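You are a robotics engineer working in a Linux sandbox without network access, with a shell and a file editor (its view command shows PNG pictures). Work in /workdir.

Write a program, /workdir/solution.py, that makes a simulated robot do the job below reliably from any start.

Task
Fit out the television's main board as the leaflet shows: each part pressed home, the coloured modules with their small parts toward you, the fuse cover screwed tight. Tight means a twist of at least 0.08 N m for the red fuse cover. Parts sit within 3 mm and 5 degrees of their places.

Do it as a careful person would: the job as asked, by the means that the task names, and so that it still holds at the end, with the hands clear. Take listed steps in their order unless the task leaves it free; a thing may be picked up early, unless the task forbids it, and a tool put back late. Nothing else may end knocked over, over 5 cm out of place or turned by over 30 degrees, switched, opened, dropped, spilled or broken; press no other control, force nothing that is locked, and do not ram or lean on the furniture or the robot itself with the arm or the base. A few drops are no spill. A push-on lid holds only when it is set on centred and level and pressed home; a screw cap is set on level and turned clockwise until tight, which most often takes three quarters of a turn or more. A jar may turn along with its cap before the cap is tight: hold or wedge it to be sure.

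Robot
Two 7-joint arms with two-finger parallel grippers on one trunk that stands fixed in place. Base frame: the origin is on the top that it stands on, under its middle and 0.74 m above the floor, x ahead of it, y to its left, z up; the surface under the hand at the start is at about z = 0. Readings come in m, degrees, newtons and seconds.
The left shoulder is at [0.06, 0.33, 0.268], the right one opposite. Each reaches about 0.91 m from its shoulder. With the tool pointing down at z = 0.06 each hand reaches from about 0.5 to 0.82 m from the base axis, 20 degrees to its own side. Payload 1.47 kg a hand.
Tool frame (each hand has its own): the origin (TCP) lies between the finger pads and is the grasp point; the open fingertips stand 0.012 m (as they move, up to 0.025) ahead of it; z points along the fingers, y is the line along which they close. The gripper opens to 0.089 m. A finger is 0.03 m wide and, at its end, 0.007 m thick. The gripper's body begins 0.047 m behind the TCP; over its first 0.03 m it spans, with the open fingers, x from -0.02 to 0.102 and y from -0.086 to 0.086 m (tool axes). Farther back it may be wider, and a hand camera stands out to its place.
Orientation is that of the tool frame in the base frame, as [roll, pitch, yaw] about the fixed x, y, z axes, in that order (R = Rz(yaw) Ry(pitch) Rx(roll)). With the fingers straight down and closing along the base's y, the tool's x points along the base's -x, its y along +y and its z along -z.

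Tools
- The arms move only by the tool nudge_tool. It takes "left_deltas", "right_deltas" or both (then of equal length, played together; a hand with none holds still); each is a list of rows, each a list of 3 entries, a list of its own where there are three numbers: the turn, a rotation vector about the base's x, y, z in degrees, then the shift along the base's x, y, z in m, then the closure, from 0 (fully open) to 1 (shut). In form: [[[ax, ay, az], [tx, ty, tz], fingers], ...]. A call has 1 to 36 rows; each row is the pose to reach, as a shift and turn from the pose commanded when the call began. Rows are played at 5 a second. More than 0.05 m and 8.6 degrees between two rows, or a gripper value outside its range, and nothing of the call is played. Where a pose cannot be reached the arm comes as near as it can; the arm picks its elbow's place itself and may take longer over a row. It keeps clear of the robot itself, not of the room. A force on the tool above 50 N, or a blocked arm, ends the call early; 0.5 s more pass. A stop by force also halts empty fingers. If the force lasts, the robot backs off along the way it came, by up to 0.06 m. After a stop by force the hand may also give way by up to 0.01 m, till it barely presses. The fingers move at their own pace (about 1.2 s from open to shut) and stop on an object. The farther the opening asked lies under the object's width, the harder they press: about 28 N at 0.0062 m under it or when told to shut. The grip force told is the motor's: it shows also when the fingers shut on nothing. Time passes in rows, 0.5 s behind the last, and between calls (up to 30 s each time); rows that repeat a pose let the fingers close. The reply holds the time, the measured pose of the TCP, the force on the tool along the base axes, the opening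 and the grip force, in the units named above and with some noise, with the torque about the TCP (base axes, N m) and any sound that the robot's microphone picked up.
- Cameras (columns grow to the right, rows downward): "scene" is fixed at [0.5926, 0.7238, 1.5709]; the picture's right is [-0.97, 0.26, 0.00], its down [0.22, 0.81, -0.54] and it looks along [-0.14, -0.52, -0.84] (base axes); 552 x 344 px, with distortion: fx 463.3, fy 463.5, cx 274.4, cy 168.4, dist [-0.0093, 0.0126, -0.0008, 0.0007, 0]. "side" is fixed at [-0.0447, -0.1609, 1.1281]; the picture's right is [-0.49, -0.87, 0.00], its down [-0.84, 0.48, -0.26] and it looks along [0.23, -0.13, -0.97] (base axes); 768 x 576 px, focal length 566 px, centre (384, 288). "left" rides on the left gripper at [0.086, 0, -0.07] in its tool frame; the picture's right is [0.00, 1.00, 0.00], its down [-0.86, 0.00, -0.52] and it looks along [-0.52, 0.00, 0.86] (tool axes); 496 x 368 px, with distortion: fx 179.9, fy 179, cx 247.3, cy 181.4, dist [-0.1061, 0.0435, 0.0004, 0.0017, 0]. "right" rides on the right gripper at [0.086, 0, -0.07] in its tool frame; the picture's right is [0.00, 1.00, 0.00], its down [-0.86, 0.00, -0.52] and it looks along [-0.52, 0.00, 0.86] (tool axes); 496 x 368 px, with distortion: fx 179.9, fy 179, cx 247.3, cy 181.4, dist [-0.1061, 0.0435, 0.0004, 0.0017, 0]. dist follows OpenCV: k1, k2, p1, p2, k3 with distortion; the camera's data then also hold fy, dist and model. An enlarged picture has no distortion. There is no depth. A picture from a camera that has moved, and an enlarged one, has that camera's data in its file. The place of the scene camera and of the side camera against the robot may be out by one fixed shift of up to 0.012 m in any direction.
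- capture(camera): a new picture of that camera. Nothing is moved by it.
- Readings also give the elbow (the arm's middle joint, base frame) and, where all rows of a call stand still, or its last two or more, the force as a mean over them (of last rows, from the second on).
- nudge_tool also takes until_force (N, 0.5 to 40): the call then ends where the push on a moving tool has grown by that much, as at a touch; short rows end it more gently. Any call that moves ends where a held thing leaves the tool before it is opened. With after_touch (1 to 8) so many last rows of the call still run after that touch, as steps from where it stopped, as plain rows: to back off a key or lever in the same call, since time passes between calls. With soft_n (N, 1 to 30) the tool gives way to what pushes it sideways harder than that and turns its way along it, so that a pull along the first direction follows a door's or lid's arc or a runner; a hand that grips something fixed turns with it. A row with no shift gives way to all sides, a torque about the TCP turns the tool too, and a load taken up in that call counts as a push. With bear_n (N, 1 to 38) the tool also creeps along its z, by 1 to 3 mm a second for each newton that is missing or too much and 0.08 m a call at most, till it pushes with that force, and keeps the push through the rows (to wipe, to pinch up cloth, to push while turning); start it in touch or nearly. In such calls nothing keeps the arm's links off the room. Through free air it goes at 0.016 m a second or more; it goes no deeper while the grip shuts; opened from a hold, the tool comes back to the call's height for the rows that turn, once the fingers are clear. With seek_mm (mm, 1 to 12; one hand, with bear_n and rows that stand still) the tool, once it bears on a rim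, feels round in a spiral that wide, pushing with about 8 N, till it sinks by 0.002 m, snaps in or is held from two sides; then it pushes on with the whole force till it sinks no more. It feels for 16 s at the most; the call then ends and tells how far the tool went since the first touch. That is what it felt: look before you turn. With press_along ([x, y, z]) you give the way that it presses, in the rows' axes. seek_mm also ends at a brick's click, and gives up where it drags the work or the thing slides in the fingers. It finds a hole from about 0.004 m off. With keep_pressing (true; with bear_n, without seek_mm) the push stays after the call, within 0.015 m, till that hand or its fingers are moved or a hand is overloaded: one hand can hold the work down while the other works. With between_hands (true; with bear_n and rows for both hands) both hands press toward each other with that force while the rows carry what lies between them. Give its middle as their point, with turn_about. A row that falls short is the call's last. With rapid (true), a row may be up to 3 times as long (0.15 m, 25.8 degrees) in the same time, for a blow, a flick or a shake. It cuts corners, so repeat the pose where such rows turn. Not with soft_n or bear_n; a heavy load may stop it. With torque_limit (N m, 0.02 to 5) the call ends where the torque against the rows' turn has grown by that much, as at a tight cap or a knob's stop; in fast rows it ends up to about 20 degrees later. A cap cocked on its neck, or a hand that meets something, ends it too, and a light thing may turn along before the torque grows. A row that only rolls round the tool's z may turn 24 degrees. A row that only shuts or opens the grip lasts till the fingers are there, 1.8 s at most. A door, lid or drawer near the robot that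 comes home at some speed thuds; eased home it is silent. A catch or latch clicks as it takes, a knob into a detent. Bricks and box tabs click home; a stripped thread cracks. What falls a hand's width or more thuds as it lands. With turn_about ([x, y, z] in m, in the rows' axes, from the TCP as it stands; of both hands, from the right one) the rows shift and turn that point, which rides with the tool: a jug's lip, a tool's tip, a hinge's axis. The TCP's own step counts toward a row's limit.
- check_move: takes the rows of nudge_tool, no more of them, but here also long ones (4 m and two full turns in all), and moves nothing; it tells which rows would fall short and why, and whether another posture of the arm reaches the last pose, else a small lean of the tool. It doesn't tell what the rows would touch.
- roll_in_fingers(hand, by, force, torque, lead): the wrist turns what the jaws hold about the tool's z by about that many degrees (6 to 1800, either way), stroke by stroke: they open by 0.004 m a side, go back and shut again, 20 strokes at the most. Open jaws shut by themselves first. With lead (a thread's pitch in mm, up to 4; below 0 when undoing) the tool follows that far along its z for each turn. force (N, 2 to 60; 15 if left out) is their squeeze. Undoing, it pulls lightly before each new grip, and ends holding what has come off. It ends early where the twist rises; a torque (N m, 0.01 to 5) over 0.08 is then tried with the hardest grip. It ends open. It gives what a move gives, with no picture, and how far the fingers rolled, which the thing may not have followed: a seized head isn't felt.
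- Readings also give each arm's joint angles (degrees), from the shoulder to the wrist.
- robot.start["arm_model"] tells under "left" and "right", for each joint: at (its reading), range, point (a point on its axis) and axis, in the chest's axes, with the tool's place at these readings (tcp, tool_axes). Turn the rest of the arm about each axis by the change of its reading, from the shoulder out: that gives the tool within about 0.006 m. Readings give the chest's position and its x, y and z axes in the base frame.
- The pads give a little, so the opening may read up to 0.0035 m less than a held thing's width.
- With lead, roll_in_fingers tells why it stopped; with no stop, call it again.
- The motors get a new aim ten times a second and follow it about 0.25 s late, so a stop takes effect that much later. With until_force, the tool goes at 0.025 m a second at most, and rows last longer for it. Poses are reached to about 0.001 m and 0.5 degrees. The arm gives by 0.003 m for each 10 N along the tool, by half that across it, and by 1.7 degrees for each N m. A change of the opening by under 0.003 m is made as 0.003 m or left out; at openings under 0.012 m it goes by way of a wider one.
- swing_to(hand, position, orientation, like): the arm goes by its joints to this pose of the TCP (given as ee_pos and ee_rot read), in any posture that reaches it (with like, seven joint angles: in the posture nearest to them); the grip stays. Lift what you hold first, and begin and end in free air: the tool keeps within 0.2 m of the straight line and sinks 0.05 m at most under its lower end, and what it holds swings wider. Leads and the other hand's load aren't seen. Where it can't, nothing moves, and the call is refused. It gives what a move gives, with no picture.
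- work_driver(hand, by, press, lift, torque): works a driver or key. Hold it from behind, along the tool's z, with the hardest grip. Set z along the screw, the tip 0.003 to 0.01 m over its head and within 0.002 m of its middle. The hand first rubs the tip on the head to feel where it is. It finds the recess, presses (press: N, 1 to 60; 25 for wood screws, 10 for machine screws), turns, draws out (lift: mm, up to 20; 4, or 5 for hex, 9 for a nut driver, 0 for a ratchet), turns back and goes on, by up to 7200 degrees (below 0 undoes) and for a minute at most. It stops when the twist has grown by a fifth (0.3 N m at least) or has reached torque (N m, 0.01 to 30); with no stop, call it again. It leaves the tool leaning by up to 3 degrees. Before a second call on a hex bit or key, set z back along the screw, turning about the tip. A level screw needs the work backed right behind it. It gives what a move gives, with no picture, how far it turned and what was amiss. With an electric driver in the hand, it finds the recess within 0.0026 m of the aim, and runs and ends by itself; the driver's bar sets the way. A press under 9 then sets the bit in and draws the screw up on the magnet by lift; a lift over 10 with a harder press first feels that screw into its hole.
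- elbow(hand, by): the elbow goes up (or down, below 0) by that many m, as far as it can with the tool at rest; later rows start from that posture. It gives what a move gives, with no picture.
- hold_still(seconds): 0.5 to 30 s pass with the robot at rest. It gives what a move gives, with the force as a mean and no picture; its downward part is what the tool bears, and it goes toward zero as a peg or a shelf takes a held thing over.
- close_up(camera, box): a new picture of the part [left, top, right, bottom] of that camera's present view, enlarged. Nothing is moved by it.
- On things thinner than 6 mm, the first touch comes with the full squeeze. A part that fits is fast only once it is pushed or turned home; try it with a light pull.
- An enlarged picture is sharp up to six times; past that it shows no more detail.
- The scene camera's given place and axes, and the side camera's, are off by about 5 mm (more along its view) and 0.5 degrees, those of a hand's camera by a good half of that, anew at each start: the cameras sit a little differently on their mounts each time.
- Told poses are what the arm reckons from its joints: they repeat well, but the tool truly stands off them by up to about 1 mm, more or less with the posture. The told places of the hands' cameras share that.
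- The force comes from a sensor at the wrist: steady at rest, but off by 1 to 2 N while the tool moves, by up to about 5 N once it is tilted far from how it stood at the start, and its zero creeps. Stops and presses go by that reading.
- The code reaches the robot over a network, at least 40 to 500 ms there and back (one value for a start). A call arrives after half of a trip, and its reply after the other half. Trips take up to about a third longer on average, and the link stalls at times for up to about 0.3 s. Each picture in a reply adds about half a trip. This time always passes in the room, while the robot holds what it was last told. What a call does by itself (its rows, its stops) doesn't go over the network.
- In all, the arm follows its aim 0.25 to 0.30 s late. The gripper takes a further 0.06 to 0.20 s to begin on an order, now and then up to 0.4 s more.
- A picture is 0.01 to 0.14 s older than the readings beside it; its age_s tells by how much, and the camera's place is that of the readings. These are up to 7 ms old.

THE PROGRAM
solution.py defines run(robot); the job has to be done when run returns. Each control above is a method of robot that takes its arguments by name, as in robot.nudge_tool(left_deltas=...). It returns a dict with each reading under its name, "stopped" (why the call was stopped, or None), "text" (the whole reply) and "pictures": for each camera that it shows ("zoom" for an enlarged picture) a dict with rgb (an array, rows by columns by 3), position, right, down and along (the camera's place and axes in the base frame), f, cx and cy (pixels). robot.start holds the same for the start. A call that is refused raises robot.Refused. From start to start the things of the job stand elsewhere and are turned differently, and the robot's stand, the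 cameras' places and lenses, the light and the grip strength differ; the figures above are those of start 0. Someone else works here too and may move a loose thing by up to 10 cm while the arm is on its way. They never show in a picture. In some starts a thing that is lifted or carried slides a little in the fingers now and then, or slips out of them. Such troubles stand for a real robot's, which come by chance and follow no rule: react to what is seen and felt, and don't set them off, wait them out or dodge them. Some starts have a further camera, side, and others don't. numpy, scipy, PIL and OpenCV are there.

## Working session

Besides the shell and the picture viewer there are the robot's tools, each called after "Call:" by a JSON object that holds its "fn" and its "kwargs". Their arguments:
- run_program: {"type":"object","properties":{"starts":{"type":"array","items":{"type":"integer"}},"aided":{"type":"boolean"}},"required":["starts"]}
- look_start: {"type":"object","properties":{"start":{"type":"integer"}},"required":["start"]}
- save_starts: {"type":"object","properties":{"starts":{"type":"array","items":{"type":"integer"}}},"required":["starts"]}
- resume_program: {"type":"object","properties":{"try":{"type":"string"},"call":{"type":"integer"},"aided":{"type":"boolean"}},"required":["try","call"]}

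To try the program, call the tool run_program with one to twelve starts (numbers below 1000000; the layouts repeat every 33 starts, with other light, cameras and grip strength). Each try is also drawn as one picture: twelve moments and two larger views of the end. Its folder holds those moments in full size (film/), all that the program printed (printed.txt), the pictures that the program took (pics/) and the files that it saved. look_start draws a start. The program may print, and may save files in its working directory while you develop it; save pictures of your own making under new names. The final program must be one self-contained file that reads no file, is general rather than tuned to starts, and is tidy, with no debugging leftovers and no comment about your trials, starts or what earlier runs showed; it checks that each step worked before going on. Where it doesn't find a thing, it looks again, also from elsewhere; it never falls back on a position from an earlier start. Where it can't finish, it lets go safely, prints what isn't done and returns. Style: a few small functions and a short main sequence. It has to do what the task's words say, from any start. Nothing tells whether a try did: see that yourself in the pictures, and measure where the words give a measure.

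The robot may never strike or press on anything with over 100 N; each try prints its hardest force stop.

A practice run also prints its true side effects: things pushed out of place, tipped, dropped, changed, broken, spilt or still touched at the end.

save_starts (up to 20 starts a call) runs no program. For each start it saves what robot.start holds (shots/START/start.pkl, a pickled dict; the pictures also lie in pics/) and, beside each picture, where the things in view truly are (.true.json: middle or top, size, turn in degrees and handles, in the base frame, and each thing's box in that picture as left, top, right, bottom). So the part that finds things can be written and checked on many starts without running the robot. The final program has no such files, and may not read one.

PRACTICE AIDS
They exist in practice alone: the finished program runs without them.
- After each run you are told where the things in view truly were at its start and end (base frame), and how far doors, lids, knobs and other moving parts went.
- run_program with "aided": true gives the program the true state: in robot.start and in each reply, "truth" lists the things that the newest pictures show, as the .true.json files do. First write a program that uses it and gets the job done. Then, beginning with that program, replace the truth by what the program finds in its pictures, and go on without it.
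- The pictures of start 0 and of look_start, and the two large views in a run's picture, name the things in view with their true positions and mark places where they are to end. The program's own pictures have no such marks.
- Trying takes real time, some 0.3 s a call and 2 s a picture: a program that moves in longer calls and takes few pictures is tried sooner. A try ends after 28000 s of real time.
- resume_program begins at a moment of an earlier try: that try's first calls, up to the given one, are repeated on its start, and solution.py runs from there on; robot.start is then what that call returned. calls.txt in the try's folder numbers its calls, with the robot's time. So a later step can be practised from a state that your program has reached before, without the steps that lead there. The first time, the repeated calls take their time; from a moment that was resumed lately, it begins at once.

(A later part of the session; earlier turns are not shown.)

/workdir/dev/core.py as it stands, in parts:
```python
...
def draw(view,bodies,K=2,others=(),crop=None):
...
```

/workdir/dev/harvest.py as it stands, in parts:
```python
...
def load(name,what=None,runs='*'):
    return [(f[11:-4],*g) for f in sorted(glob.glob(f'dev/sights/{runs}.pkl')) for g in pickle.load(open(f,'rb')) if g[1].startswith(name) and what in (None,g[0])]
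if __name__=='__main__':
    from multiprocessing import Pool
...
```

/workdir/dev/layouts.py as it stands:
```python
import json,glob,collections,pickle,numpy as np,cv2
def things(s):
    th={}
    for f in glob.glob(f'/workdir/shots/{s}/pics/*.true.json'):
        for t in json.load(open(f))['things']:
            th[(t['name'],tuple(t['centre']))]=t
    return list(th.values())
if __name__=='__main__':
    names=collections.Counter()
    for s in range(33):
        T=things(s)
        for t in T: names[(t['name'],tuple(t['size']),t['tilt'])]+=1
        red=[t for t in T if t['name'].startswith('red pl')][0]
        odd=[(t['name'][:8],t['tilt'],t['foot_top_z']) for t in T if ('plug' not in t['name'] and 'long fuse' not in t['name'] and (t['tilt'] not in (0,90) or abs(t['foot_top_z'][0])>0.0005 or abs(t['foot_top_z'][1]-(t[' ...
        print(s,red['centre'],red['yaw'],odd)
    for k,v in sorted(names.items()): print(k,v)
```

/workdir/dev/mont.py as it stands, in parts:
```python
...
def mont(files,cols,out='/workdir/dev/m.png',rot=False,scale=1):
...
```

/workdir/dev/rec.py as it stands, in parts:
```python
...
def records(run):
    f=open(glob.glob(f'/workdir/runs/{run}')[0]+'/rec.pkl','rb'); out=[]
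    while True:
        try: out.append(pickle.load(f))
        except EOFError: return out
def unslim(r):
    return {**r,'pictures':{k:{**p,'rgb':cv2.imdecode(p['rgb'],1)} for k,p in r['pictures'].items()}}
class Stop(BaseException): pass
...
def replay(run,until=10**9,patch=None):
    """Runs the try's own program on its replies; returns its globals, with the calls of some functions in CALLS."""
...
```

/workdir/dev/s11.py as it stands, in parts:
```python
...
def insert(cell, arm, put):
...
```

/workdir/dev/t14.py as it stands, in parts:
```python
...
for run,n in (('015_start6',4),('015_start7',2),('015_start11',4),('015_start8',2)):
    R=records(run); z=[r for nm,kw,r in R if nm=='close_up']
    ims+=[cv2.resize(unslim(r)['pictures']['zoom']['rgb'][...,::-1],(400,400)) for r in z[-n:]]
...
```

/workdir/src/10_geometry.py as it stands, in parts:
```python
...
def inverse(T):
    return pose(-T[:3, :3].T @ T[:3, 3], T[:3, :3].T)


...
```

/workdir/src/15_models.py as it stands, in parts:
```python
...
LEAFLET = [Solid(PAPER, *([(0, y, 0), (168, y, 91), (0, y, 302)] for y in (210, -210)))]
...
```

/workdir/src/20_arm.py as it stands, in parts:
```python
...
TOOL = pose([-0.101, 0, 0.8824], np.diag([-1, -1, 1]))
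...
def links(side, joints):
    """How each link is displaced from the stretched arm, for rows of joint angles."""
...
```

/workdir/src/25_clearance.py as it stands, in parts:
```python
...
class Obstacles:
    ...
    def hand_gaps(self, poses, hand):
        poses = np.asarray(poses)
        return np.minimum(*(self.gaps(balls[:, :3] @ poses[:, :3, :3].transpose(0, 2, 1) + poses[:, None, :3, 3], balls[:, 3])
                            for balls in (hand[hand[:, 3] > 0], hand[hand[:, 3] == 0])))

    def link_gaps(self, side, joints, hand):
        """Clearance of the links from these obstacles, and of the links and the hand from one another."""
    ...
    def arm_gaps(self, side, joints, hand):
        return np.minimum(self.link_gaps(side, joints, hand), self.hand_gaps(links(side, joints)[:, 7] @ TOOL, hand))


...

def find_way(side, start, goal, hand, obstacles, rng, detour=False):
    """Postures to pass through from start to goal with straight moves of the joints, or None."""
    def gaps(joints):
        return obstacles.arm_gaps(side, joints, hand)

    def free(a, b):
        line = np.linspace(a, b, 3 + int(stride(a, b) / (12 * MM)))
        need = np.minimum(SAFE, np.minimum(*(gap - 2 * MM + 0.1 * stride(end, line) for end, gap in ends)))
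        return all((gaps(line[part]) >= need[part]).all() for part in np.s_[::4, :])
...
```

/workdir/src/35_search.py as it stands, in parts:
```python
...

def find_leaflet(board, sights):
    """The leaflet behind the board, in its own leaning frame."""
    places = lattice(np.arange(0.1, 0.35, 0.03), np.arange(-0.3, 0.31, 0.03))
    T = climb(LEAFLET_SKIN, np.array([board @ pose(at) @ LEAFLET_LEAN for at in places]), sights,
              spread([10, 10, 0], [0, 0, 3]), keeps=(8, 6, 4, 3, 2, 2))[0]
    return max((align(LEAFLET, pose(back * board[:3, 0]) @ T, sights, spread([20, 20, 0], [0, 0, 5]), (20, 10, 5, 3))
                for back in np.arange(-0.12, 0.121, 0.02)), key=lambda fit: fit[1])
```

```bash
cd /workdir; for s in 12 13 14; do echo "## $s"; grep -E "STEP|press|ease|RESULT|SETBACK|seek|text|rolled|before|Error|lower|let_go" runs/016_start$s/log.txt | cut -c12-520; done
```

```text
## 12
==== STEP 0 blue module ['grip']
lower (0.0s)   2.5 by [ 0.1 -0.5 -4.5 -0.1  0.   0. ] force [ 0.2 -1.  -0.9] foot z 36.4 
press 0.5,-0.5,7.3:3(-2,-0) 0.3,-0.3,6.9:5(-2,-0) 0.3,-0.4,6.5:8(-2,1) 0.3,-0.7,6.3:10(-2,2) 0.1,-0.7,5.5:11(-2,1) 0.1,-0.7,5.1:13(-2,2) 0.1,-0.6,5.0:16(-2,3) -0.1,-0.4,5.0:18(-2,3) -0.1,-0.4,4.8:20(-2,3) -0.0,-0.3,4.7:24(-3,4) -0.4,0.8,0.5:19(0,0) heard: snap
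  ease [ 0.3  0.2 19.1] -> [ 2.4 -3.8 10.7] [-0.7  0.7  0.5]
  ease [ 2.4 -3.8 10.7] -> [ 3.5 -5.9  6.1] [-0.7  0.7  0.5]
let_go (0.0s)   [ 382.6 -199.    54.4] z[ -2   2 100] y[ -1 100  -2] T[blue p [ 0.6 -0.   0.4] -90.0 1 [0.029, 0.078]]
RESULT grip T[blue p [ 1.5  0.6 -0.4] -90.0 1 [0.029, 0.078]]
==== STEP 1 yellow module ['grip']
lower (0.0s)   2.5 by [-0.6  0.  -5.   0.   0.   0. ] force [ 0.  -0.5  0.7] foot z 35.4 
press 0.1,-0.0,5.8:5(-2,-2) 0.3,-0.0,5.8:10(-4,-1) 0.0,-0.1,5.8:13(-3,-2) 0.0,0.2,5.3:16(-4,-2) 0.0,0.2,5.3:18(-4,-0) -0.2,0.4,4.4:20(-3,-1) -0.3,0.5,4.3:23(-3,-2) -0.9,-0.0,1.5:21(-2,-0) heard: snap
  ease [-1.7 -0.5 20.9] -> [4.7 2.4 4.8] [-1.4 -0.2  1.7]
  ease [4.7 2.4 4.8] -> [3.7 1.6 4.1] [-1.2 -0.1  1.7]
let_go (0.0s)   [ 382.4 -130.9   55.8] z[ -1  -1 100] y[  0 100   1] T[yellow [0.4 1.1 1.8] -90.0 1 [0.029, 0.079]]
RESULT grip T[yellow [ 1.4  0.8 -0.4] -90.0 1 [0.029, 0.079]]
==== STEP 2 red module ['grip']
lower (0.0s)   2.5 by [ 0.7 -0.4 -4.3 -0.1  0.   0. ] force [ 0.6 -0.4 -0.2] foot z 36.1 
press 0.5,-0.4,6.5:3(-0,0) 0.6,-0.7,6.0:6(-1,2) 0.2,-0.6,5.2:8(-1,1) 0.2,-0.7,4.7:10(-2,2) 0.2,-0.5,4.7:14(-3,3) -0.1,-0.2,1.1:10(-1,1) heard: snap
  ease [-1.1  0.6 10.5] -> [ 1.5 -0.9  4.1] [-0.3 -0.2  1.1]
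  ease [ 1.5 -0.9  4.1] -> [ 1.7 -2.4  2.3] [-0.3 -0.1  1.1]
let_go (0.0s)   [382.9 -65.4  55.2] z[  0   0 100] y[  0 100   0] T[red pl [ 0.9 -0.4  1.2] -91.0 1 [0.029, 0.079]]
RESULT grip T[red pl [ 1.2  0.9 -0.3] -91.0 1 [0.029, 0.079]]
==== STEP 15 fuse ['fuse']
lower (0.0s)   2.5 by [ 0.3  0.4 -4.8  0.   0.   0. ] force [-0.2  0.   0.1] foot z 46.8 
press 0.1,0.7,17.5:6(-2,-0) 0.3,0.7,17.4:10(-3,0) -1.0,0.4,11.8:-0(0,0) -1.3,0.5,9.4:-0(0,0) -1.4,0.6,7.6:-0(-0,-0) -1.2,0.7,5.4:-0(0,-0) -1.2,0.4,3.3:0(0,0) -1.1,0.5,1.0:0(0,-0) -0.8,0.5,0.6:3(-1,-0) -0.6,0.5,0.6:8(-1,0) -0.3,0.7,0.7:14(-4,-1)
  ease [-4.1 -0.7 14.3] -> [ 2.5 -0.5  2.5] [-1.4  0.4  0.7]
  ease [ 2.5 -0.5  2.5] -> [1.5 0.1 0.4] [-1.6  0.2  0.7]
let_go (0.0s)   [ 243.7 -234.8   45.9] z[ -1   0 100] y[-100    0   -1] T[long f [-0.3  0.2 -0.1] 3.0 0 [0.03, 0.062]]
   before tips T[long f [-0.3  0.2 -0.1] 3.0 0 [0.03, 0.062]]
lower (0.0s)   2.5 by [  0.2   0.  -11.4   0.    0.    0. ] force [0.4 0.  0.5] foot z 38.6 
press 1.8,0.7,1.1:5(-0,-0) 2.5,0.5,1.0:10(-1,-0) 2.6,1.0,0.9:15(-2,-1) 2.7,1.2,0.9:20(-4,-2) 2.7,1.1,0.8:25(-4,-2) 2.8,0.9,0.8:30(-4,-1)
  ease [-4.1 -1.1 29.6] -> [2.1 0.7 5.7] [-0.4 -0.4  1.1]
  ease [2.1 0.7 5.7] -> [1.1 0.3 2.3] [-1.6 -1.3  1.1]
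RESULT fuse T[long f [ 1.4 -0.1 -1.3] 4.0 0 [0.03, 0.062]]
==== STEP 16 fuse cover ['cover']
lower (0.0s)   2.5 by [  0.6  -0.1 -18.5  -0.2   0.1   0.5] force [-0.3 -0.2  1. ] foot z 47.0 
press 0.5,-0.2,5.2:6(-2,-2)
   text  | fingers rolled: 1079.0 | strokes: 8 | stopped: the twist at the wrist rose to the torque asked for
rolled -8.2 0.0344 [-0.1 -0.8  0.4]
let_go (0.0s)   [ 242.7 -231.9   52.3] z[ -2   6 100] y[88 48 -2] T[long f [-1.3  3.1  6.3] 4.0 0 [0.03, 0.062]]
RESULT cover 
## 13
==== STEP 0 blue module ['tip']
lower (0.0s)   2.5 by [-0.5 -0.1 -2.2  0.   0.   0. ] force [-0.1 -0.1 -0.2] foot z 38.5 
press 0.1,-0.6,7.7:2(-0,-0) 0.2,-0.7,7.5:4(-1,0) 0.3,-0.7,6.5:7(-2,2) 0.1,-0.6,6.4:10(-2,1)
  ease [-1.9  1.1  9.9] -> [ 0.1 -0.5  3.4] [ 0.  -0.4  6.4]
  ease [ 0.1 -0.5  3.4] -> [ 1.8 -1.9  1.6] [-0.2 -0.3  6.4]
let_go (0.0s)   [431.9  -0.3  60.3] z[ -1   1 100] y[  1 100  -1] T[blue p [ 0.9 -2.3  1.3] -91.0 6 [0.032, 0.085]]
   before tips T[blue p [ 0.9 -2.3  1.3] -91.0 6 [0.032, 0.085]]
lower (0.0s)   2.5 by [ 0.1 -0.7 -6.  -0.1 -0.1  0. ] force [ 0.2 -0.3  1.5] foot z 50.3 
press 0.6,-1.2,6.0:3(0,-0) 0.5,-1.9,5.8:5(0,-1) 1.2,-2.8,5.3:7(0,-1) 2.1,-3.7,4.8:10(-0,-0) 2.4,-3.6,4.8:12(-0,-0) 3.6,-2.9,4.2:16(-1,2) 3.7,-2.8,3.8:18(-0,2) 4.3,-2.9,3.6:20(0,2) 4.7,-2.8,3.6:23(0,2) 6.4,-2.7,3.1:26(1,2) 7.2,-2.8,3.3:28(1,2) 6.2,-2.8,-0.0:28(-1,1) heard: snap
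  ease [-0.9  1.4 27.6] -> [-0.6 -3.  13.1] [ 2.  -2.5 -0.5]
  ease [-0.6 -3.  13.1] -> [ 0.4 -3.9  6.6] [ 0.8 -2.3 -0.2]
RESULT tip T[blue p [ 0.2 -0.3 -0.7] -91.0 0 [0.029, 0.078]]
==== STEP 1 yellow module ['tip']
lower (0.0s)   2.5 by [ 0.  -0.5 -4.8  0.   0.   0. ] force [-0.2 -0.5  0.1] foot z 36.6 
press 0.2,-0.9,6.3:4(-1,0) 0.2,-1.0,5.6:6(-2,1) -0.0,-0.8,5.3:9(-2,0)
  ease [-1.7  0.   8.6] -> [-0.2 -0.7  4.1] [-0.2 -0.8  5.3]
  ease [-0.2 -0.7  4.1] -> [ 1.8 -2.3  2.1] [-0.5 -0.8  5.3]
let_go (0.0s)   [431.7  66.   59.7] z[ -1   0 100] y[  0 100   0] 
   before tips 
lower (0.0s)   2.5 by [  0.5   0.  -16.    0.    0.    0. ] force [ 0.  -0.1  0.2] foot z 36.9 
press 
  ease [-0.1  0.   0.4] -> [0.  0.  0.2] [ 0.4 -0.2 -3.4]
  ease [0.  0.  0.2] -> [-0.1 -0.2  0.3] [ 0.4 -0.2 -3.4]
RESULT tip 
==== STEP 6 white module ['tip']
lower (0.0s)   2.5 by [-0.1  0.2 -7.6  0.   0.   0. ] force [-0.4  0.   0.6] foot z 33.1 
press 0.3,0.3,3.5:6(-2,2) 0.4,0.4,3.4:10(-2,3)
  ease [-2.1  2.7 10.4] -> [ 1.1 -1.3  2.8] [0.  0.6 3.4]
  ease [ 1.1 -1.3  2.8] -> [-0.4  0.2  0.9] [-0.4  0.9  3.5]
let_go (0.0s)   [364.6  54.8  57.5] z[  0   0 100] y[  0 100   0] 
   before tips 
lower (0.0s)   2.5 by [  0.3   0.2 -17.1   0.    0.    0. ] force [0.1 0.2 0.1] foot z 37.5 
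press 
  ease [-0.2  0.3  0.1] -> [0.  0.2 0.2] [ 0.2  0.1 -4.1]
  ease [0.  0.2 0.2] -> [-0.2  0.   0. ] [ 0.2  0.1 -4.1]
RESULT tip 
==== STEP 8 shield can ['tip']
lower (0.0s)   2.5 by [ -0.4   0.6 -35.2   0.1  -0.    0. ] force [0.1 0.3 0.9] foot z 47.3 
press 0.5,-0.1,17.8:5(-1,-0) 0.7,-1.0,17.6:10(-2,2)
  ease [-2.   1.8 10. ] -> [-0.4  0.2  3.4] [-0.2  0.2 17.7]
  ease [-0.4  0.2  3.4] -> [0.  0.3 0.7] [-0.2  0.3 17.7]
let_go (0.0s)   [364.2  54.4  74.8] z[  1   0 100] y[  0 100   0] 
   before tips 
lower (0.0s)   2.5 by [  0.5  -0.2 -15.5   0.   -0.1   0. ] force [-0.2  0.   0.2] foot z 48.2 
press 
  ease [-0.2  0.   0.2] -> [-0.3  0.1  0.1] [ 0.3  0.1 -4.3]
  ease [-0.3  0.1  0.1] -> [-0.2  0.   0.4] [ 0.3  0.1 -4.3]
RESULT tip 
==== STEP 15 fuse ['fuse']
lower (0.0s)   2.5 by [ -0.7  -0.3 -24.1   0.5  -0.    0.1] force [ 0.1 -0.2  0. ] foot z 27.4 
press -0.3,0.5,-3.4:0(0,-0)
  ease [ 0.2 -0.2  0. ] -> [ 0.2 -0.1  0.1] [-0.3  0.5 -3.4]
  ease [ 0.2 -0.1  0.1] -> [ 0.1 -0.2  0. ] [-0.3  0.5 -3.4]
let_go (0.0s)   [294.  -35.2  41.9] z[  0  -1 100] y[-49  87   0] T[long f [ -7.  -13.2  10.9] 68.0 90 [0.027, 0.035]]
   before tips T[long f [ -7.  -13.2  10.9] 68.0 90 [0.027, 0.035]]
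lower (0.0s)   2.5 by [ -0.6   0.2 -15.7   0.    0.    0. ] force [ 0.  -0.1  0. ] foot z 35.8 
press 
  ease [-0.1 -0.1 -0.1] -> [-0.1 -0.2  0. ] [-0.8  0.4 -3.8]
  ease [-0.1 -0.2  0. ] -> [-0.1 -0.1  0. ] [-0.8  0.4 -3.8]
RESULT fuse 
==== STEP 16 fuse cover ['cover']
lower (0.0s)   2.5 by [  0.2   0.2 -18.4   0.    0.    0. ] force [-0.3  0.1  0.1] foot z 47.9 
press 0.4,-0.1,6.0:5(-1,2)
   text  | fingers rolled: 1070.0 | strokes: 7
rolled -5.600000000000008 0.0345 [-0.1  0.7 -0.6]
   text  | fingers rolled: 40.0 | strokes: 2 | stopped: the twist at the wrist rose to the torque asked for
rolled -0.2999999999999947 0.0339 [-0.1  0.8 -0.8]
let_go (0.0s)   [293.4 -34.8  55.8] z[ -1   1 100] y[67 74  0] 
RESULT cover 
## 14
==== STEP 0 blue module ['seek0']
lower (0.0s)   2.5 by [ 0.4  0.  -2.4 -0.  -0.1 -0. ] force [ 0.3 -0.2  0.4] foot z 37.6 
   text  | the left tool went since the first touch: [-0.0019, 0.0002, -0.0021]
after seek [-1.5 -0.4  4.4  0.  -1.1  0.6] [4.5 5.5 6.6]
press -1.3,-0.1,4.4:10(2,4) -1.2,0.1,4.4:13(1,4) -1.3,-0.1,4.3:16(-0,4) -1.0,0.3,0.8:14(0,3) heard: snap
  ease [ 0.5  2.8 13.5] -> [ 3.2 -0.8  6.1] [-1.2  0.4  0.8]
  ease [ 3.2 -0.8  6.1] -> [ 4.9 -2.6  2.1] [-1.3  0.5  0.8]
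let_go (0.0s)   [431.9 -48.5  54.7] z[ -2   2 100] y[  0 100  -2] T[blue p [0.9 0.5 0.7] -90.0 2 [0.029, 0.079]]
RESULT seek0 T[blue p [ 1.6  1.2 -0.7] -90.0 2 [0.029, 0.079]]
==== STEP 1 yellow module ['seekx']
lower (0.0s)   2.5 by [ 0.3 -0.3 -4.6  0.   0.   0. ] force [-0.1  0.1  1. ] foot z 35.7 
   text  | the left tool went since the first touch: [-0.0032, 0.0029, -0.0028]
after seek [-0.2  1.6  3.2 -0.1  0.1 -0.5] [2.3 2.  6.8]
press 0.1,1.6,3.2:11(-1,2) 0.1,1.6,3.1:14(-1,3) 0.2,1.8,3.0:17(-2,3) 0.3,2.6,2.2:19(-2,3) 0.1,2.7,2.1:22(-2,2) 0.3,2.8,2.0:26(-3,3) 0.2,3.2,-1.9:20(0,1) heard: snap
  ease [ 0.3  0.6 19.9] -> [ 5.3 -3.3  7.9] [-0.1  3.2 -1.9]
  ease [ 5.3 -3.3  7.9] -> [ 6.2 -4.8  2.1] [-0.1  3.2 -1.9]
let_go (0.0s)   [432.6  21.8  52.1] z[ -1   1 100] y[  1 100  -1] T[yellow [ 0.6  3.8 -1.9] -91.0 1 [0.029, 0.079]]
RESULT seekx T[yellow [ 0.8  1.4 -0.7] -91.0 1 [0.029, 0.079]]
==== STEP 2 red module ['seeky']
lower (0.0s)   2.5 by [ 0.   0.2 -4.5  0.   0.   0. ] force [-0.3  0.1  1. ] foot z 36.5 
   text  | the left tool went since the first touch: [-0.004, -0.0029, -0.003]
after seek [-2.6 -0.2  4.1 -1.  -0.3 -0.4] [ 1.4 -1.9 14.6]
press -2.5,-0.4,3.3:18(1,0) -1.2,-0.5,3.4:21(-0,0) -1.2,-0.7,-0.3:17(1,-1) heard: snap
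  ease [ 1.  -1.  16.9] -> [ 5.4 -4.9  4.8] [-1.5 -0.7 -0.3]
  ease [ 5.4 -4.9  4.8] -> [ 5.7 -3.5  0.8] [-1.5 -0.7 -0.3]
let_go (0.0s)   [431.3  84.8  53.6] z[ -1   1 100] y[  1 100  -1] T[red pl [ 0.3 -0.2 -0.4] -91.0 2 [0.029, 0.078]]
RESULT seeky T[red pl [ 2.   1.5 -0.6] -91.0 2 [0.029, 0.078]]
==== STEP 6 white module ['offx']
lower (0.0s)   2.5 by [-0.7 -0.3 -4.  -0.1  0.1  0. ] force [-0.4 -0.1 -1.4] foot z 36.2 
press 1.3,-0.5,6.9:3(-1,-2) 1.5,-0.6,6.9:8(-3,0) 1.3,-0.4,6.5:12(-3,2) 1.1,0.0,6.1:16(-3,3) 1.2,0.2,5.8:19(-4,3) 0.6,0.4,2.7:14(-1,1) heard: snap
  ease [-0.6  1.  14.4] -> [ 3.1 -4.   2.4] [-0.   0.5  2.5]
  ease [ 3.1 -4.   2.4] -> [ 2.  -1.7  3.3] [0.2 0.5 2.5]
let_go (0.0s)   [365.8   6.2  56.4] z[ -1   1 100] y[  0 100  -1] T[white  [0.8 0.2 2.4] -90.0 1 [0.029, 0.079]]
RESULT offx T[white  [ 0.7  0.5 -0.7] -90.0 1 [0.029, 0.079]]
==== STEP 7 green module ['offy']
lower (0.0s)   2.5 by [-0.3  0.  -2.9  0.   0.   0. ] force [-0.3  0.4  0.9] foot z 37.2 
press -0.2,2.0,8.0:5(-2,0) 0.3,1.7,8.0:10(-2,0) 0.5,1.5,7.9:15(-4,1) 0.0,1.4,7.9:19(-2,1) 0.2,1.3,7.8:24(-4,1) 0.2,1.1,7.5:28(-5,1) -0.5,0.6,6.9:29(-3,1) -0.6,0.5,6.7:33(-3,-0) -1.0,-0.3,6.5:37(-3,-1) -1.0,-0.6,6.4:40(-4,0)
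  ease [-4.1  0.4 40.3] -> [ 5.5 -1.7  9.8] [-3.5  1.   6.6]
  ease [ 5.5 -1.7  9.8] -> [ 4.2 -1.8  5.9] [-3.3  1.1  6.7]
let_go (0.0s)   [362.6  83.6  60.4] z[ -2   0 100] y[  1 100   0] T[green  [-0.4  3.6  3.4] -90.0 10 [0.029, 0.085]]
   before tips T[green  [-0.4  3.6  3.4] -90.0 10 [0.029, 0.085]]
lower (0.0s)   2.5 by [ 0.6  0.3 -5.6  0.   0.   0. ] force [-0.6  0.6 -0.5] foot z 48.6 
press -0.3,0.9,5.1:2(-0,0) 0.6,1.1,5.4:8(-1,1) 1.6,1.1,5.0:12(-1,2) 0.6,3.4,1.6:10(-0,4) heard: snap
  ease [-0.3  4.2  9.5] -> [-0.2  1.5  2.9] [-0.2  2.3  1.8]
  ease [-0.2  1.5  2.9] -> [-0.6  0.1  0.1] [-1.3  2.7  2.1]
RESULT offy T[green  [ 1.9  2.5 -1.6] -89.0 4 [0.029, 0.08]]
```

```bash
cd /workdir && for s in 15 16 17; do echo "## $s"; grep -vE "pinpoint|calibrate|locate" runs/016_start$s/log.txt | cut -c1-420; done
```

```text
## 15
  49    71 survey (3.2s) missing [] green  [408 341  30]; blue m [409 428  30]; red mo [347 342  32]; yellow [287 429  32]; white  [347 428  32]; fuse [ 289 -325   20]; flybac [529 -65  14]; power  [219  96  16]; shield [530 516  27]; shield [637 424  28]; relay [135   1   7]; capaci [ 391 -415   11]; fuse c [ 452 -203   15]; capaci [ 411 -469   11]; relay [ 156 -266    9]; heat s [310 323  20]; heat s [510 109  16];
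  49    71 ==== STEP 13 relay ['tip']
  57    88 inspect (0.6s) relay [135.5   0.6   8.7] z[ 44 -90   3] y[90 44  1] moved [ 0.5 -0.5  1.6] T[orange [ 0.5  0.6 -0.3] 26.0 90 [0.0, 0.018]]
  57    88 first_move (0.5s) left stopovers 1 cost 2.3 lean 28/60 w 21.6 open 36/36 tool [-24.1   0.   34.9] to [110.3 100.6   0. ]
  67   111 take (0.3s) refined [ 0.5 -1.   1.5 -0.3  0.3 -0.2] opening 22.1
  69   112    REFUSED swing_to it found no way there; nothing moved
  69   112 SETBACK swing_to was refused: it found no way there; nothing moved
  72   117 check_hold (0.2s)   sup 0.63 change [-0.6  0.8 -0.7  0.  -0.5  0. ]
  75   126 lower (0.0s)   2.5 by [ 0.2 -0.5 -3.3  0.   0.   0. ] force [ 0.2 -0.2  0.7] foot z 1.0 
  78   130 let_go (0.0s)   [110.6 100.9  18.5] z[  0   0 100] y[-50 -87   0] T[orange [ 1.6 -0.1  0.5] -120.0 0 [0.0, 0.035]]
  84   138 inspect (0.5s) relay [109.  101.4  17.6] z[ -1   2 100] y[-50 -86   1] moved [-1.6  0.6 -0.8] T[orange [-0.   0.4 -0.4] -120.0 0 [0.0, 0.035]]
  84   138 first_move (0.2s) right stopovers 0 cost 1.7 lean 1/0 w 17.6 open 32/32 tool [-0.  -0.  41.1] to [294.7 115.2  28.8]
  97   166 take (0.4s) refined [0.8 0.1 1.2 0.8 0.2 0.2] opening 17.9
 102   175 check_hold (0.2s)   sup 0.63 change [-1.5  0.6  1.1  0.2  2.   0.1]
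 105   178 line_up (0.4s)   socket [-0.2 -0.   0.4] off [ 0.  -0.8 10.3 -0.1 -0.3 -0.1]
 107   181 lower (0.0s)   2.5 by [ 0.3 -0.2 -4.5  0.   0.   0. ] force [ 0.   0.1 -1.1] foot z 35.5 
 112   187 press 0.1,-0.7,6.2:3(0,-3) 0.2,-0.9,5.3:4(-0,-4) 0.1,-1.0,5.1:6(-0,-3) 0.1,-1.2,4.3:9(-1,-3)
 113   188   ease [-0.6 -2.6  9. ] -> [1.1 0.8 3.2] [ 0.  -1.4  4.3]
 114   190   ease [1.1 0.8 3.2] -> [0.2 2.2 2.6] [ 0.1 -1.5  4.3]
 117   194 let_go (0.0s)   [294.7 113.8  50.9] z[ -1  -1 100] y[   0 -100   -1] T[orange [ 0.7 -2.2 -0.1] -90.0 2 [0.033, 0.069]]
 119   197    before tips T[orange [ 0.7 -2.2 -0.1] -90.0 2 [0.033, 0.069]]
 122   200 lower (0.0s)   2.5 by [ 0.5 -0.3 -7.1  0.   0.   0. ] force [0.2 0.3 0.3] foot z 51.1 
 129   209    . nudge_tool None ['heard: snap']
 129   209 press 0.5,0.3,5.0:4(-0,-1) 0.3,0.5,4.9:8(0,-2) 0.6,0.2,4.1:11(-0,-3) 0.9,-0.7,3.3:14(-1,-4) 0.6,-0.9,2.1:14(-0,-3) 0.5,-1.1,0.6:14(-1,-2) heard: snap
 130   211   ease [-0.7 -2.  13.6] -> [0.  1.2 6.3] [ 0.3 -1.4  0.5]
 131   212   ease [0.  1.2 6.3] -> [0.7 1.  3. ] [-0.  -1.6  0.7]
 134   215 RESULT tip T[orange [ 0.7  0.2 -0.7] -90.0 1 [0.029, 0.065]]
 134   215 ==== STEP 12 tuner ['tip']
 145   231 inspect (0.6s) tuner [315.2 333.9  30.1] z[  0   1 100] y[   0 -100    1] moved [ 3.8  0.3 -1.3] T[tuner  [1.2 0.9 0.1] -90.0 0 [0.006, 0.053]]
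 145   231 first_move (0.1s) left stopovers 0 cost 1.8 lean 15/15 w 54.0 open 68/68 tool [-2.4  0.  58.8] to [294.8 180.4  28.8]
 156   256 take (0.4s) refined [-1.1  0.1  0.1  0.4  0.7  0.1] opening 54.1
 160   261 check_hold (0.2s)   sup 0.71 change [ 0.5 -0.4 -0.1  0.   0.6 -0.1]
 163   264 line_up (0.4s)   socket [0.3 0.  0.2] off [ 0.2 -0.1 11.8 -0.3  0.   0. ]
 165   267 lower (0.0s)   2.5 by [ 0.   0.  -3.8  0.   0.   0. ] force [-0.1 -0.1  0.5] foot z 37.0 
 168   271 press -0.1,-0.3,7.3:3(-2,-0) 0.1,-0.8,6.3:8(-3,1)
 169   272   ease [-2.7  0.6  8. ] -> [-0.8  0.2  1.1] [-0.1 -0.7  6.4]
 170   273   ease [-0.8  0.2  1.1] -> [-0.9  0.2  1.1] [-0.1 -0.7  6.4]
 173   277 let_go (0.0s)   [295.  179.7  58.7] z[  0   0 100] y[   0 -100    0] T[tuner  [1.  2.7 0.7] -90.0 5 [0.032, 0.084]]
 175   280    before tips T[tuner  [1.  2.7 0.7] -90.0 5 [0.032, 0.084]]
 178   283 lower (0.0s)   2.5 by [ 0.9 -0.4 -4.6  0.   0.   0. ] force [0.2 0.1 0.6] foot z 49.7 
 187   295    . nudge_tool None ['heard: snap']
 187   295 press 1.0,-1.2,7.2:5(-0,1) 1.1,-0.8,7.0:9(-1,2) 1.0,-0.7,6.8:14(-2,4) 0.6,0.1,6.2:17(-3,5) 0.3,1.6,5.0:18(-3,5) -0.1,2.5,4.6:22(-2,6) -0.1,3.3,3.9:24(-3,5) -0.2,3.9,0.4:20(-1,2) heard: snap
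 188   296   ease [-1.2  2.2 19.8] -> [ 3.2 -2.2  5.9] [-1.1  4.   0.5]
 189   297   ease [ 3.2 -2.2  5.9] -> [ 1.7 -1.   3.2] [-2.2  4.9  0.5]
 192   301 RESULT tip T[tuner  [ 0.7  0.4 -0.9] -90.0 0 [0.029, 0.076]]
 192   301 END wall 228 cpu 14
## 16
  48    72 survey (2.7s) missing [] green  [406 341  33]; blue m [406 427  30]; red mo [347 339  30]; yellow [285 427  33]; white  [346 427  31]; fuse [ 288 -326   21]; tuner [147 227  12]; shield [465 284  30]; flybac [ 529 -156   14]; heat s [ 209 -133   10]; capaci [499 144  11]; power  [ 187 -351   19]; fuse c [ 201 -196   15]; relay [501   8   8]; relay [203  64  11]; capaci [ 635 -255   11]; heat s [ 458 -248  
  48    72 ==== STEP 3 flyback transformer ['tip']
  54    85 inspect (0.7s) flyback transformer [ 529.1 -155.6   16.7] z[ 56 -83   1] y[83 56  1] moved [0.6 0.4 2.2] T[flybac [ 0.1 -0.6  0.7] 35.0 90 [0.0, 0.031]]
  54    85 first_move (0.4s) right stopovers 1 cost 1.9 lean 30/60 w 46.0 open 60/60 tool [-18.8   0.   38.7] to [ 547.6 -321.1    0. ]
  63   107 take (0.3s) refined [-0.3 -0.2  0.2 -0.4  0.6  0.3] opening 46.1
  66   112 check_hold (0.2s)   sup 0.66 change [ 0.3  0.9  0.3 -0.1 -0.1 -0.1]
  69   121 lower (0.0s)   2.5 by [ 0.7 -0.2 -4.6 -0.1 -0.  -0.1] force [ 0.2 -0.3  1.8] foot z 0.6 
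  72   125 let_go (0.0s)   [ 547.5 -321.7   30.6] z[  0   0 100] y[100   0   0] T[flybac [-0.5  0.3  0.6] 1.0 0 [0.0, 0.06]]
  79   135 inspect (0.7s) flyback transformer [ 547.8 -322.8   31.7] z[  0   0 100] y[100   1   0] moved [ 0.2 -1.1  1.1] T[flybac [-0.2 -0.8  1.7] 1.0 0 [0.0, 0.06]]
  79   135 first_move (0.1s) right stopovers 0 cost 0.8 lean 0/0 w 46.0 open 60/60 tool [-0.  0. 45.] to [431.1 -68.8  29.1]
  88   155 take (0.3s) refined [-0.  -0.5 -0.4 -0.   0.2 -0.3] opening 46.1
  92   161 check_hold (0.2s)   sup 0.72 change [ 0.2 -0.2  0.2  0.1 -0.   0.1]
  95   165 line_up (0.4s)   socket [0.3 0.5 0.6] off [-0.  -0.4 11.1 -0.1 -0.2 -0.1]
  97   168 lower (0.0s)   2.5 by [ 0.7  0.3 -2.5  0.3 -0.2  0. ] force [1.9 1.  0.6] foot z 38.3 
 101   174 press 1.2,-0.0,7.8:4(1,-0) 1.2,0.2,7.2:7(-0,-1) 1.2,0.2,6.5:9(-0,-1)
 102   175   ease [-0.3 -1.1  9.2] -> [2.7 1.1 3.5] [1.1 0.1 6.5]
 103   176   ease [2.7 1.1 3.5] -> [1.6 0.8 1.8] [1.2 0.1 6.6]
 106   180 let_go (0.0s)   [432.6 -68.2  66.3] z[  0   0 100] y[  1 100   0] T[flybac [ 0.6 -0.2  1.3] 90.0 0 [0.035, 0.095]]
 108   184    before tips T[flybac [ 0.6 -0.2  1.3] 90.0 0 [0.035, 0.095]]
 111   187 lower (0.0s)   2.5 by [ 0.4  0.3 -6.2  0.1  0.  -0.1] force [ 0.2 -0.4  0.6] foot z 74.9 
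 128   211 press 0.9,-0.0,5.4:3(-0,-0) 1.6,0.6,5.5:6(-0,-1) 2.3,0.5,5.5:9(-0,-0) 2.7,1.3,5.0:12(0,-0) 3.6,1.4,4.8:15(-0,-0) 4.1,1.6,4.6:16(0,-0) 4.9,2.0,4.4:19(0,-0) 5.7,2.5,3.2:20(1,0) 6.4,3.3,3.0:23(1,0) 8.3,3.5,2.2:24(2,0) 9.3,4.4,1.9:27(2,1) 10.3,5.1,1.7:30(2,1) 10.5,5.0,1.7:33(-1,-1) 10.6,4.9,1.6:37(-1,-1) 10.7,4.9,1.6:40(-3,-3) 10.8,4.8,1.6:44(-3,-3)
 129   213   ease [-2.7 -2.8 43.6] -> [-0.5 -0.6 21.6] [5.3 1.8 0.9]
 130   214    . nudge_tool None ['heard: snap']
 130   214   ease [-0.5 -0.6 21.6] -> [ 0.1 -0.5 12. ] [3.  0.2 0.4]
 133   217 RESULT tip T[flybac [-1.9 -0.8 -0.9] 91.0 1 [0.03, 0.09]]
 133   217 ==== STEP 17 power transformer ['tip']
 140   232 inspect (1.0s) power transformer [ 186.7 -350.8   19.1] z[24 97 -1] y[-97  24   0] moved [-0.7  0.2 -0.4] T[power  [-1.3  0.2  1.1] 166.0 90 [0.0, 0.036]]
 140   232 first_move (0.5s) left stopovers 1 cost 3.8 lean 61/30 w 44.0 open 58/58 tool [-15.2   0.   40.4] to [  88.2 -159.4   -0. ]
 154   265 take (0.5s) refined [ 1.   1.6 -1.2 -0.1 -0.   0.4] opening 44.1
 155   265    REFUSED swing_to it found no way there; nothing moved
 155   265 SETBACK swing_to was refused: it found no way there; nothing moved
 158   269 check_hold (0.2s)   sup 0.68 change [ 0.2  0.7  0.4  0.1 -0.3 -0. ]
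 161   279 lower (0.0s)   2.5 by [ 0.   0.3 -3.2  0.1  0.  -0. ] force [-0.6  0.1 -0.1] foot z 1.1 
 164   283 let_go (0.0s)   [  88.  -159.3   23.8] z[  0   0 100] y[ 50 -87   0] T[power  [ 1.  -0.3  0.8] -60.0 0 [0.0, 0.045]]
 168   291 SETBACK the right arm can't get there: no clear way
 168   291 END wall 234 cpu 26
## 17
  48    73 survey (3.0s) missing [] green  [408 341  30]; blue m [407 429  30]; red mo [349 340  29]; yellow [287 428  32]; white  [346 428  33]; fuse [ 288 -325   21]; shield [602 305  28]; shield [499 168  28]; tuner [147 212   9]; power  [ 130 -136   19]; flybac [187 -50  17]; heat s [ 192 -159   11]; capaci [ 413 -167   13]; capaci [ 381 -438   13]; relay [474  94   9]; relay [ 492 -235   11]; fuse c [ 427 -347  
  48    73 ==== STEP 4 heat sink ['grip']
  55    88 inspect (1.7s) heat sink [578.1  60.3   7.2] z[  0 -99 -17] y[ 85   9 -53] moved [13.4  2.1 -5.9] 
  55    88 SETBACK there is no way to take the heat sink
  55    88 ==== STEP 13 relay ['grip']
  61    99 inspect (0.7s) relay [486.9  91.9   9.5] z[-99  12   1] y[-12 -99   2] moved [12.5 -1.7  0.6] T[orange [-0.1 -0.1  0.5] -97.0 90 [0.0, 0.018]]
  61    99 first_move (0.6s) left stopovers 2 cost 2.0 lean 16/15 w 21.6 open 36/36 tool [-25.9   0.    7.9] to [160.7  84.4   9. ]
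  70   119 take (0.4s) refined [0.1 0.5 0.1 0.4 1.  0.2] opening 22.1
  72   126 check_hold (0.2s)   sup 0.55 change [-0.2  0.4  1.  -0.3  1.7  0.1]
  75   135 lower (0.0s)   2.5 by [ 0.2 -0.8 -3.6 -0.   0.1  0. ] force [-0.2  0.1  0.4] foot z 10.5 
  78   140 let_go (0.0s)   [169.5  99.3  10.5] z[50 87  0] y[-87  50   0] T[orange [0.5 0.3 1.5] 150.0 90 [0.0, 0.018]]
  90   159 inspect (0.8s) relay [168.7  99.1   9.9] z[53 85 -1] y[-85  53  -5] moved [-0.8 -0.2 -0.6] T[orange [-0.3  0.1  0.9] 150.0 90 [0.0, 0.018]]
  90   159 first_move (0.5s) right stopovers 1 cost 2.5 lean 31/60 w 21.6 open 36/36 tool [-27.1   0.   29.7] to [ 49.4 139.3   0. ]
 102   185 take (0.3s) refined [1.4 0.1 0.3 2.5 1.1 2. ] opening 22.1
 105   192    . swing_to stopped (right hand): the held thing left the tool; the commanded pose is n ['heard: thud']
 105   192 SETBACK the relay slipped out of the fingers
 105   192 END wall 153 cpu 14
```

```bash
cd /workdir && export OMP_NUM_THREADS=1 OPENBLAS_NUM_THREADS=1; grep -A14 "STEP 15" runs/016_start13/log.txt | cut -c1-230;  grep -A9 "STEP 15" runs/016_start12/log.txt | cut -c1-230; grep -A6 "STEP 4" runs/016_start17/log.txt | cut -c1-230; cat > dev/t17.py <<'E'
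from core import *
from rec import *
def zooms(run,a,b,size=330):
    R=records(run); out=[]
    for k,(nm,kw,r) in enumerate(R):
        if nm=='close_up' and a<=k<=b:
            im=unslim(r)['pictures']['zoom']['rgb'][...,::-1]; f=size/max(im.shape); im=cv2.resize(im,None,fx=f,fy=f,interpolation=cv2.INTER_AREA); cv2.putText(im,'%s %d'%(run[4:],k),(3,14),0,.45,(0,255,255),1); out.append(im)
    return out
if __name__=='__main__':
    ims=[]; size=330
    for a in sys.argv[1:]:
        if a.isdigit(): size=int(a); continue
        run,lo,hi=a.split(':'); ims+=zooms(run,int(lo),int(hi),size)
    mont(ims,min(len(ims),2000//size)); print(len(ims))
E
python3 dev/t17.py 016_start13:262:290 016_start17:49:55
```

```text
 241   340 ==== STEP 15 fuse ['fuse']
 250   353 pinpoint (0.2s)   fuse [ 286.  -375.4   23.2] z[  7   1 100] y[  0 100  -1] sup 0.55 gain [516. 269.]
 250   353 inspect (0.8s) fuse [ 286.  -375.4   23.2] z[  7   1 100] y[  0 100  -1] moved [-1.9  0.1  2.2] T[long f [-1.  -0.4  1.2] -90.0 0 [0.006, 0.038]]
 250   353 first_move (0.4s) right stopovers 0 cost 2.2 lean 4/0 w 5.2 open 19/19 tool [ 0.  -0.  47.7] to [294.  -35.3  28.7]
 259   371 take (0.3s) refined [ 0.4  0.7  0.1  2.  -0.8 -0.1] opening 6.4
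 263   376 check_hold (0.2s)   sup 0.55 change [-21.9   0.6  -1.8  -2.3 -40.6   6.1]
 266   380 line_up (0.4s)   socket [ 0.1 -0.5  0.6] off [ 0.4  0.4 22.2 -0.2 -0.  -0.3]
 268   385 lower (0.0s)   2.5 by [ -0.7  -0.3 -24.1   0.5  -0.    0.1] force [ 0.1 -0.2  0. ] foot z 27.4 
 270   387 press -0.3,0.5,-3.4:0(0,-0)
 271   388   ease [ 0.2 -0.2  0. ] -> [ 0.2 -0.1  0.1] [-0.3  0.5 -3.4]
 272   389   ease [ 0.2 -0.1  0.1] -> [ 0.1 -0.2  0. ] [-0.3  0.5 -3.4]
 275   393 let_go (0.0s)   [294.  -35.2  41.9] z[  0  -1 100] y[-49  87   0] T[long f [ -7.  -13.2  10.9] 68.0 90 [0.027, 0.035]]
 277   396    before tips T[long f [ -7.  -13.2  10.9] 68.0 90 [0.027, 0.035]]
 280   400 lower (0.0s)   2.5 by [ -0.6   0.2 -15.7   0.    0.    0. ] force [ 0.  -0.1  0. ] foot z 35.8 
 281   401 press 
 176   248 ==== STEP 15 fuse ['fuse']
 185   261 pinpoint (0.2s)   fuse [ 238.2 -575.9   22.8] z[  1   1 100] y[  0 100  -1] sup 0.73 gain [744. 274.]
 185   261 inspect (0.6s) fuse [ 238.2 -575.9   22.8] z[  1   1 100] y[  0 100  -1] moved [-1.6  0.5  2. ] T[long f [ 1.2 -0.9  0.8] -90.0 0 [0.006, 0.038]]
 185   261 first_move (0.4s) right stopovers 0 cost 2.8 lean 1/0 w 5.2 open 19/19 tool [-0.  -0.  47.7] to [ 245.5 -235.    28.7]
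 194   279 take (0.3s) refined [ 0.6  0.4  0.1  0.8 -0.7  0. ] opening 6.4
 198   285 check_hold (0.1s)   sup 0.46 change [ 0.3  0.3  0.6  0.  -0.3 -0. ]
 201   287 line_up (0.3s)   socket [-0.4  0.2  0.5] off [-0.3  0.2 22.4  0.   0.   0.3]
 203   290 lower (0.0s)   2.5 by [ 0.3  0.4 -4.8  0.   0.   0. ] force [-0.2  0.   0.1] foot z 46.8 
 215   304 press 0.1,0.7,17.5:6(-2,-0) 0.3,0.7,17.4:10(-3,0) -1.0,0.4,11.8:-0(0,0) -1.3,0.5,9.4:-0(0,0) -1.4,0.6,7.6:-0(-0,-0) -1.2,0.7,5.4:-0(0,-0) -1.2,0.4,3.3:0(0,0) -1.1,0.5,1.0:0(0,-0) -0.8,0.5,0.6:3(-1,-0) -0.6,0.5,0.6:8(-1,
 216   305   ease [-4.1 -0.7 14.3] -> [ 2.5 -0.5  2.5] [-1.4  0.4  0.7]
  48    73 ==== STEP 4 heat sink ['grip']
  55    88 pinpoint (0.2s)   heat sink [573.1  60.5  -4.9] z[ 93   8 -35] y[ -8 100   1] sup 0.20 gain [295. 442.]
  55    88 pinpoint (0.3s)   heat sink [578.1  58.6   6.9] z[  0 -98 -17] y[ 85  10 -52] sup 0.37 gain [1300. 1284.] tumbled
  55    88 pinpoint (0.2s)   heat sink [578.1  60.3   7.2] z[  0 -99 -17] y[ 85   9 -53] sup 0.35 gain [1287. 1288.]
  55    88 pinpoint (0.2s)   heat sink [578.2  59.2   7.1] z[ 0 99 17] y[-85  -8  52] sup 0.35 gain [1273. 1274.] tumbled
  55    88 inspect (1.7s) heat sink [578.1  60.3   7.2] z[  0 -99 -17] y[ 85   9 -53] moved [13.4  2.1 -5.9] 
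  55    88 SETBACK there is no way to take the heat sink
6
```

View /workdir/dev/m.png

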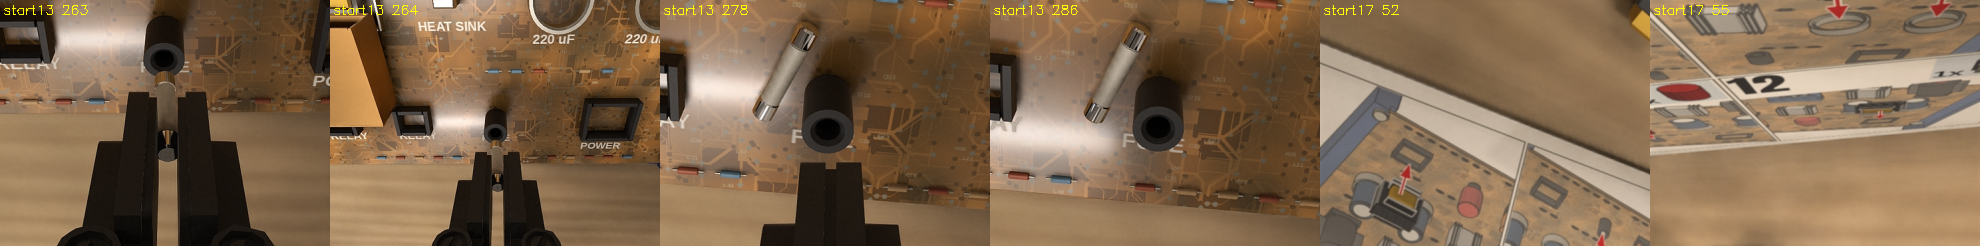

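```bash
cd /workdir && export OMP_NUM_THREADS=1 OPENBLAS_NUM_THREADS=1; cat > dev/t18.py <<'E'
from core import *
from rec import *
np.set_printoptions(precision=0)
def patch(G):
    f=G['find_way']
    def g(side,start,goal,hand,O,rng,detour=False):
        r=f(side,start,goal,hand,O,rng,detour)
        if r is None:
            q=np.array([start,goal]); print(side,start,goal,'link',O.link_gaps(side,q,hand)*1e3,'hand',O.hand_gaps(links(side,q)[:,7]@TOOL,hand)*1e3,(links(side,q)[:,7]@TOOL)[:,:3,3]*1e3)
            print(O.arm_gaps(side,np.linspace(start,goal,20),hand)*1e3); raise Stop()
        return r
    G['find_way']=g
replay('016_start16',patch=patch)
E
python3 dev/t18.py; grep -h locate runs/016_start1*/log.txt; tail -12 runs/016_start16/calls.txt | cut -c1-200
```

```text
right [ -0.5 -19.8   0.1  67.9   0.4 122.2  -0.2] [113.5 -26.3  41.9 153.4  -1.3  78.2 148. ] link [40.  22.4] hand [40.  26.5] [[ 329.8 -330.   617.3]
 [ -84.9 -203.1  140.5]]
[ 40.   40.   40.   40.   40.   40.   40.   40.   40.   40.   40.   38.8  -9.2 -45.  -64.  -12.6  14.4  29.4  25.4  22.4]
   5     7 locate_bench (0.8s) [ 315.8 -188.     0. ] leaflet [222.3  -1.    0. ]
   4     7 locate_bench (0.8s) [363.3  11.9  -0. ] leaflet [223.6  -1.3   0. ]
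   4     7 locate_bench (0.8s) [361.2 -37.5  -0. ] leaflet [225.7  22.3   0. ]
   4     8 locate_bench (0.8s) [362.3  60.3  -0. ] leaflet [222.9   0.9  -0. ]
   4     8 locate_bench (0.8s) [362.   60.8  -0. ] leaflet [223.4   4.5   0. ]
   4     8 locate_bench (0.8s) [361.6  59.2  -0. ] leaflet [ 208.9 -101.6    0. ]
156 269.3 s swing_to
157 269.6 s close_up
158 271.1 s nudge_tool
159 276.5 s nudge_tool
160 278.6 s nudge_tool
161 279.7 s nudge_tool
162 281.1 s nudge_tool
163 282.9 s nudge_tool
164 284.8 s swing_to
165 286.1 s swing_to
166 288.1 s swing_to
167 290.6 s swing_to
```

```bash
cd /workdir && export OMP_NUM_THREADS=1 OPENBLAS_NUM_THREADS=1; cat > dev/t19.py <<'E'
from core import *
from rec import *
ims=[]
for run in sys.argv[1:]:
    def patch(G):
        f=G['find_leaflet']
        def g(board,sights):
            T,s=f(board,sights); print(run,s,(inverse(board)@T)[:3,3]*1e3)
            for x in sights: ims.append(draw(x.view,[(LEAFLET,T)],K=1))
            raise Stop()
        G['find_leaflet']=g
    replay(run,patch=patch)
mont(ims,4,scale=.9)
E
python3 dev/t19.py 016_start17 015_start10; python3 -c "
import sys; sys.path.insert(0,'dev')
from core import *
from layouts import things
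F=pickle.load(open('dev/found13.pkl','rb'))
for s in F:
    red=[t for t in things(s) if t['name'].startswith('red pl')][0]['centre']; print(s,(F[s][0][:3,3]-[red[0]+.013,red[1]-.282,0])*1e3, np.degrees(np.arctan2(F[s][0][1,0],F[s][0][0,0])))
"
```

```text
016_start17 0.6383575273803227 [ 208.9 -101.6    0. ]
015_start10 0.8138419519414216 [208.2 -37.4   0. ]
0 [223.54   2.06  -0.  ] -0.38101636190386756
2 [204.65   4.21   0.  ] -1.3807938423497925
3 [153.44 -52.45  -0.  ] 3.3238461576861797
6 [221.23  25.4   -0.  ] 0.5529592346859084
8 [214.93 -37.71  -0.  ] 2.2391838121473313
9 [189.1  55.2   0. ] -0.7572413264181003
15 [223.93   1.23   0.  ] -0.2062089680239763
18 [210.11  -6.15   0.  ] -3.1846807049656936
21 [210.8  -18.19   0.  ] 0.6232662272270959
24 [216.02 -57.88  -0.  ] -2.4431077767183695
25 [211.81  78.52  -0.  ] 2.665469829789364
27 [224.45   1.4   -0.  ] -0.10692253592462077
```

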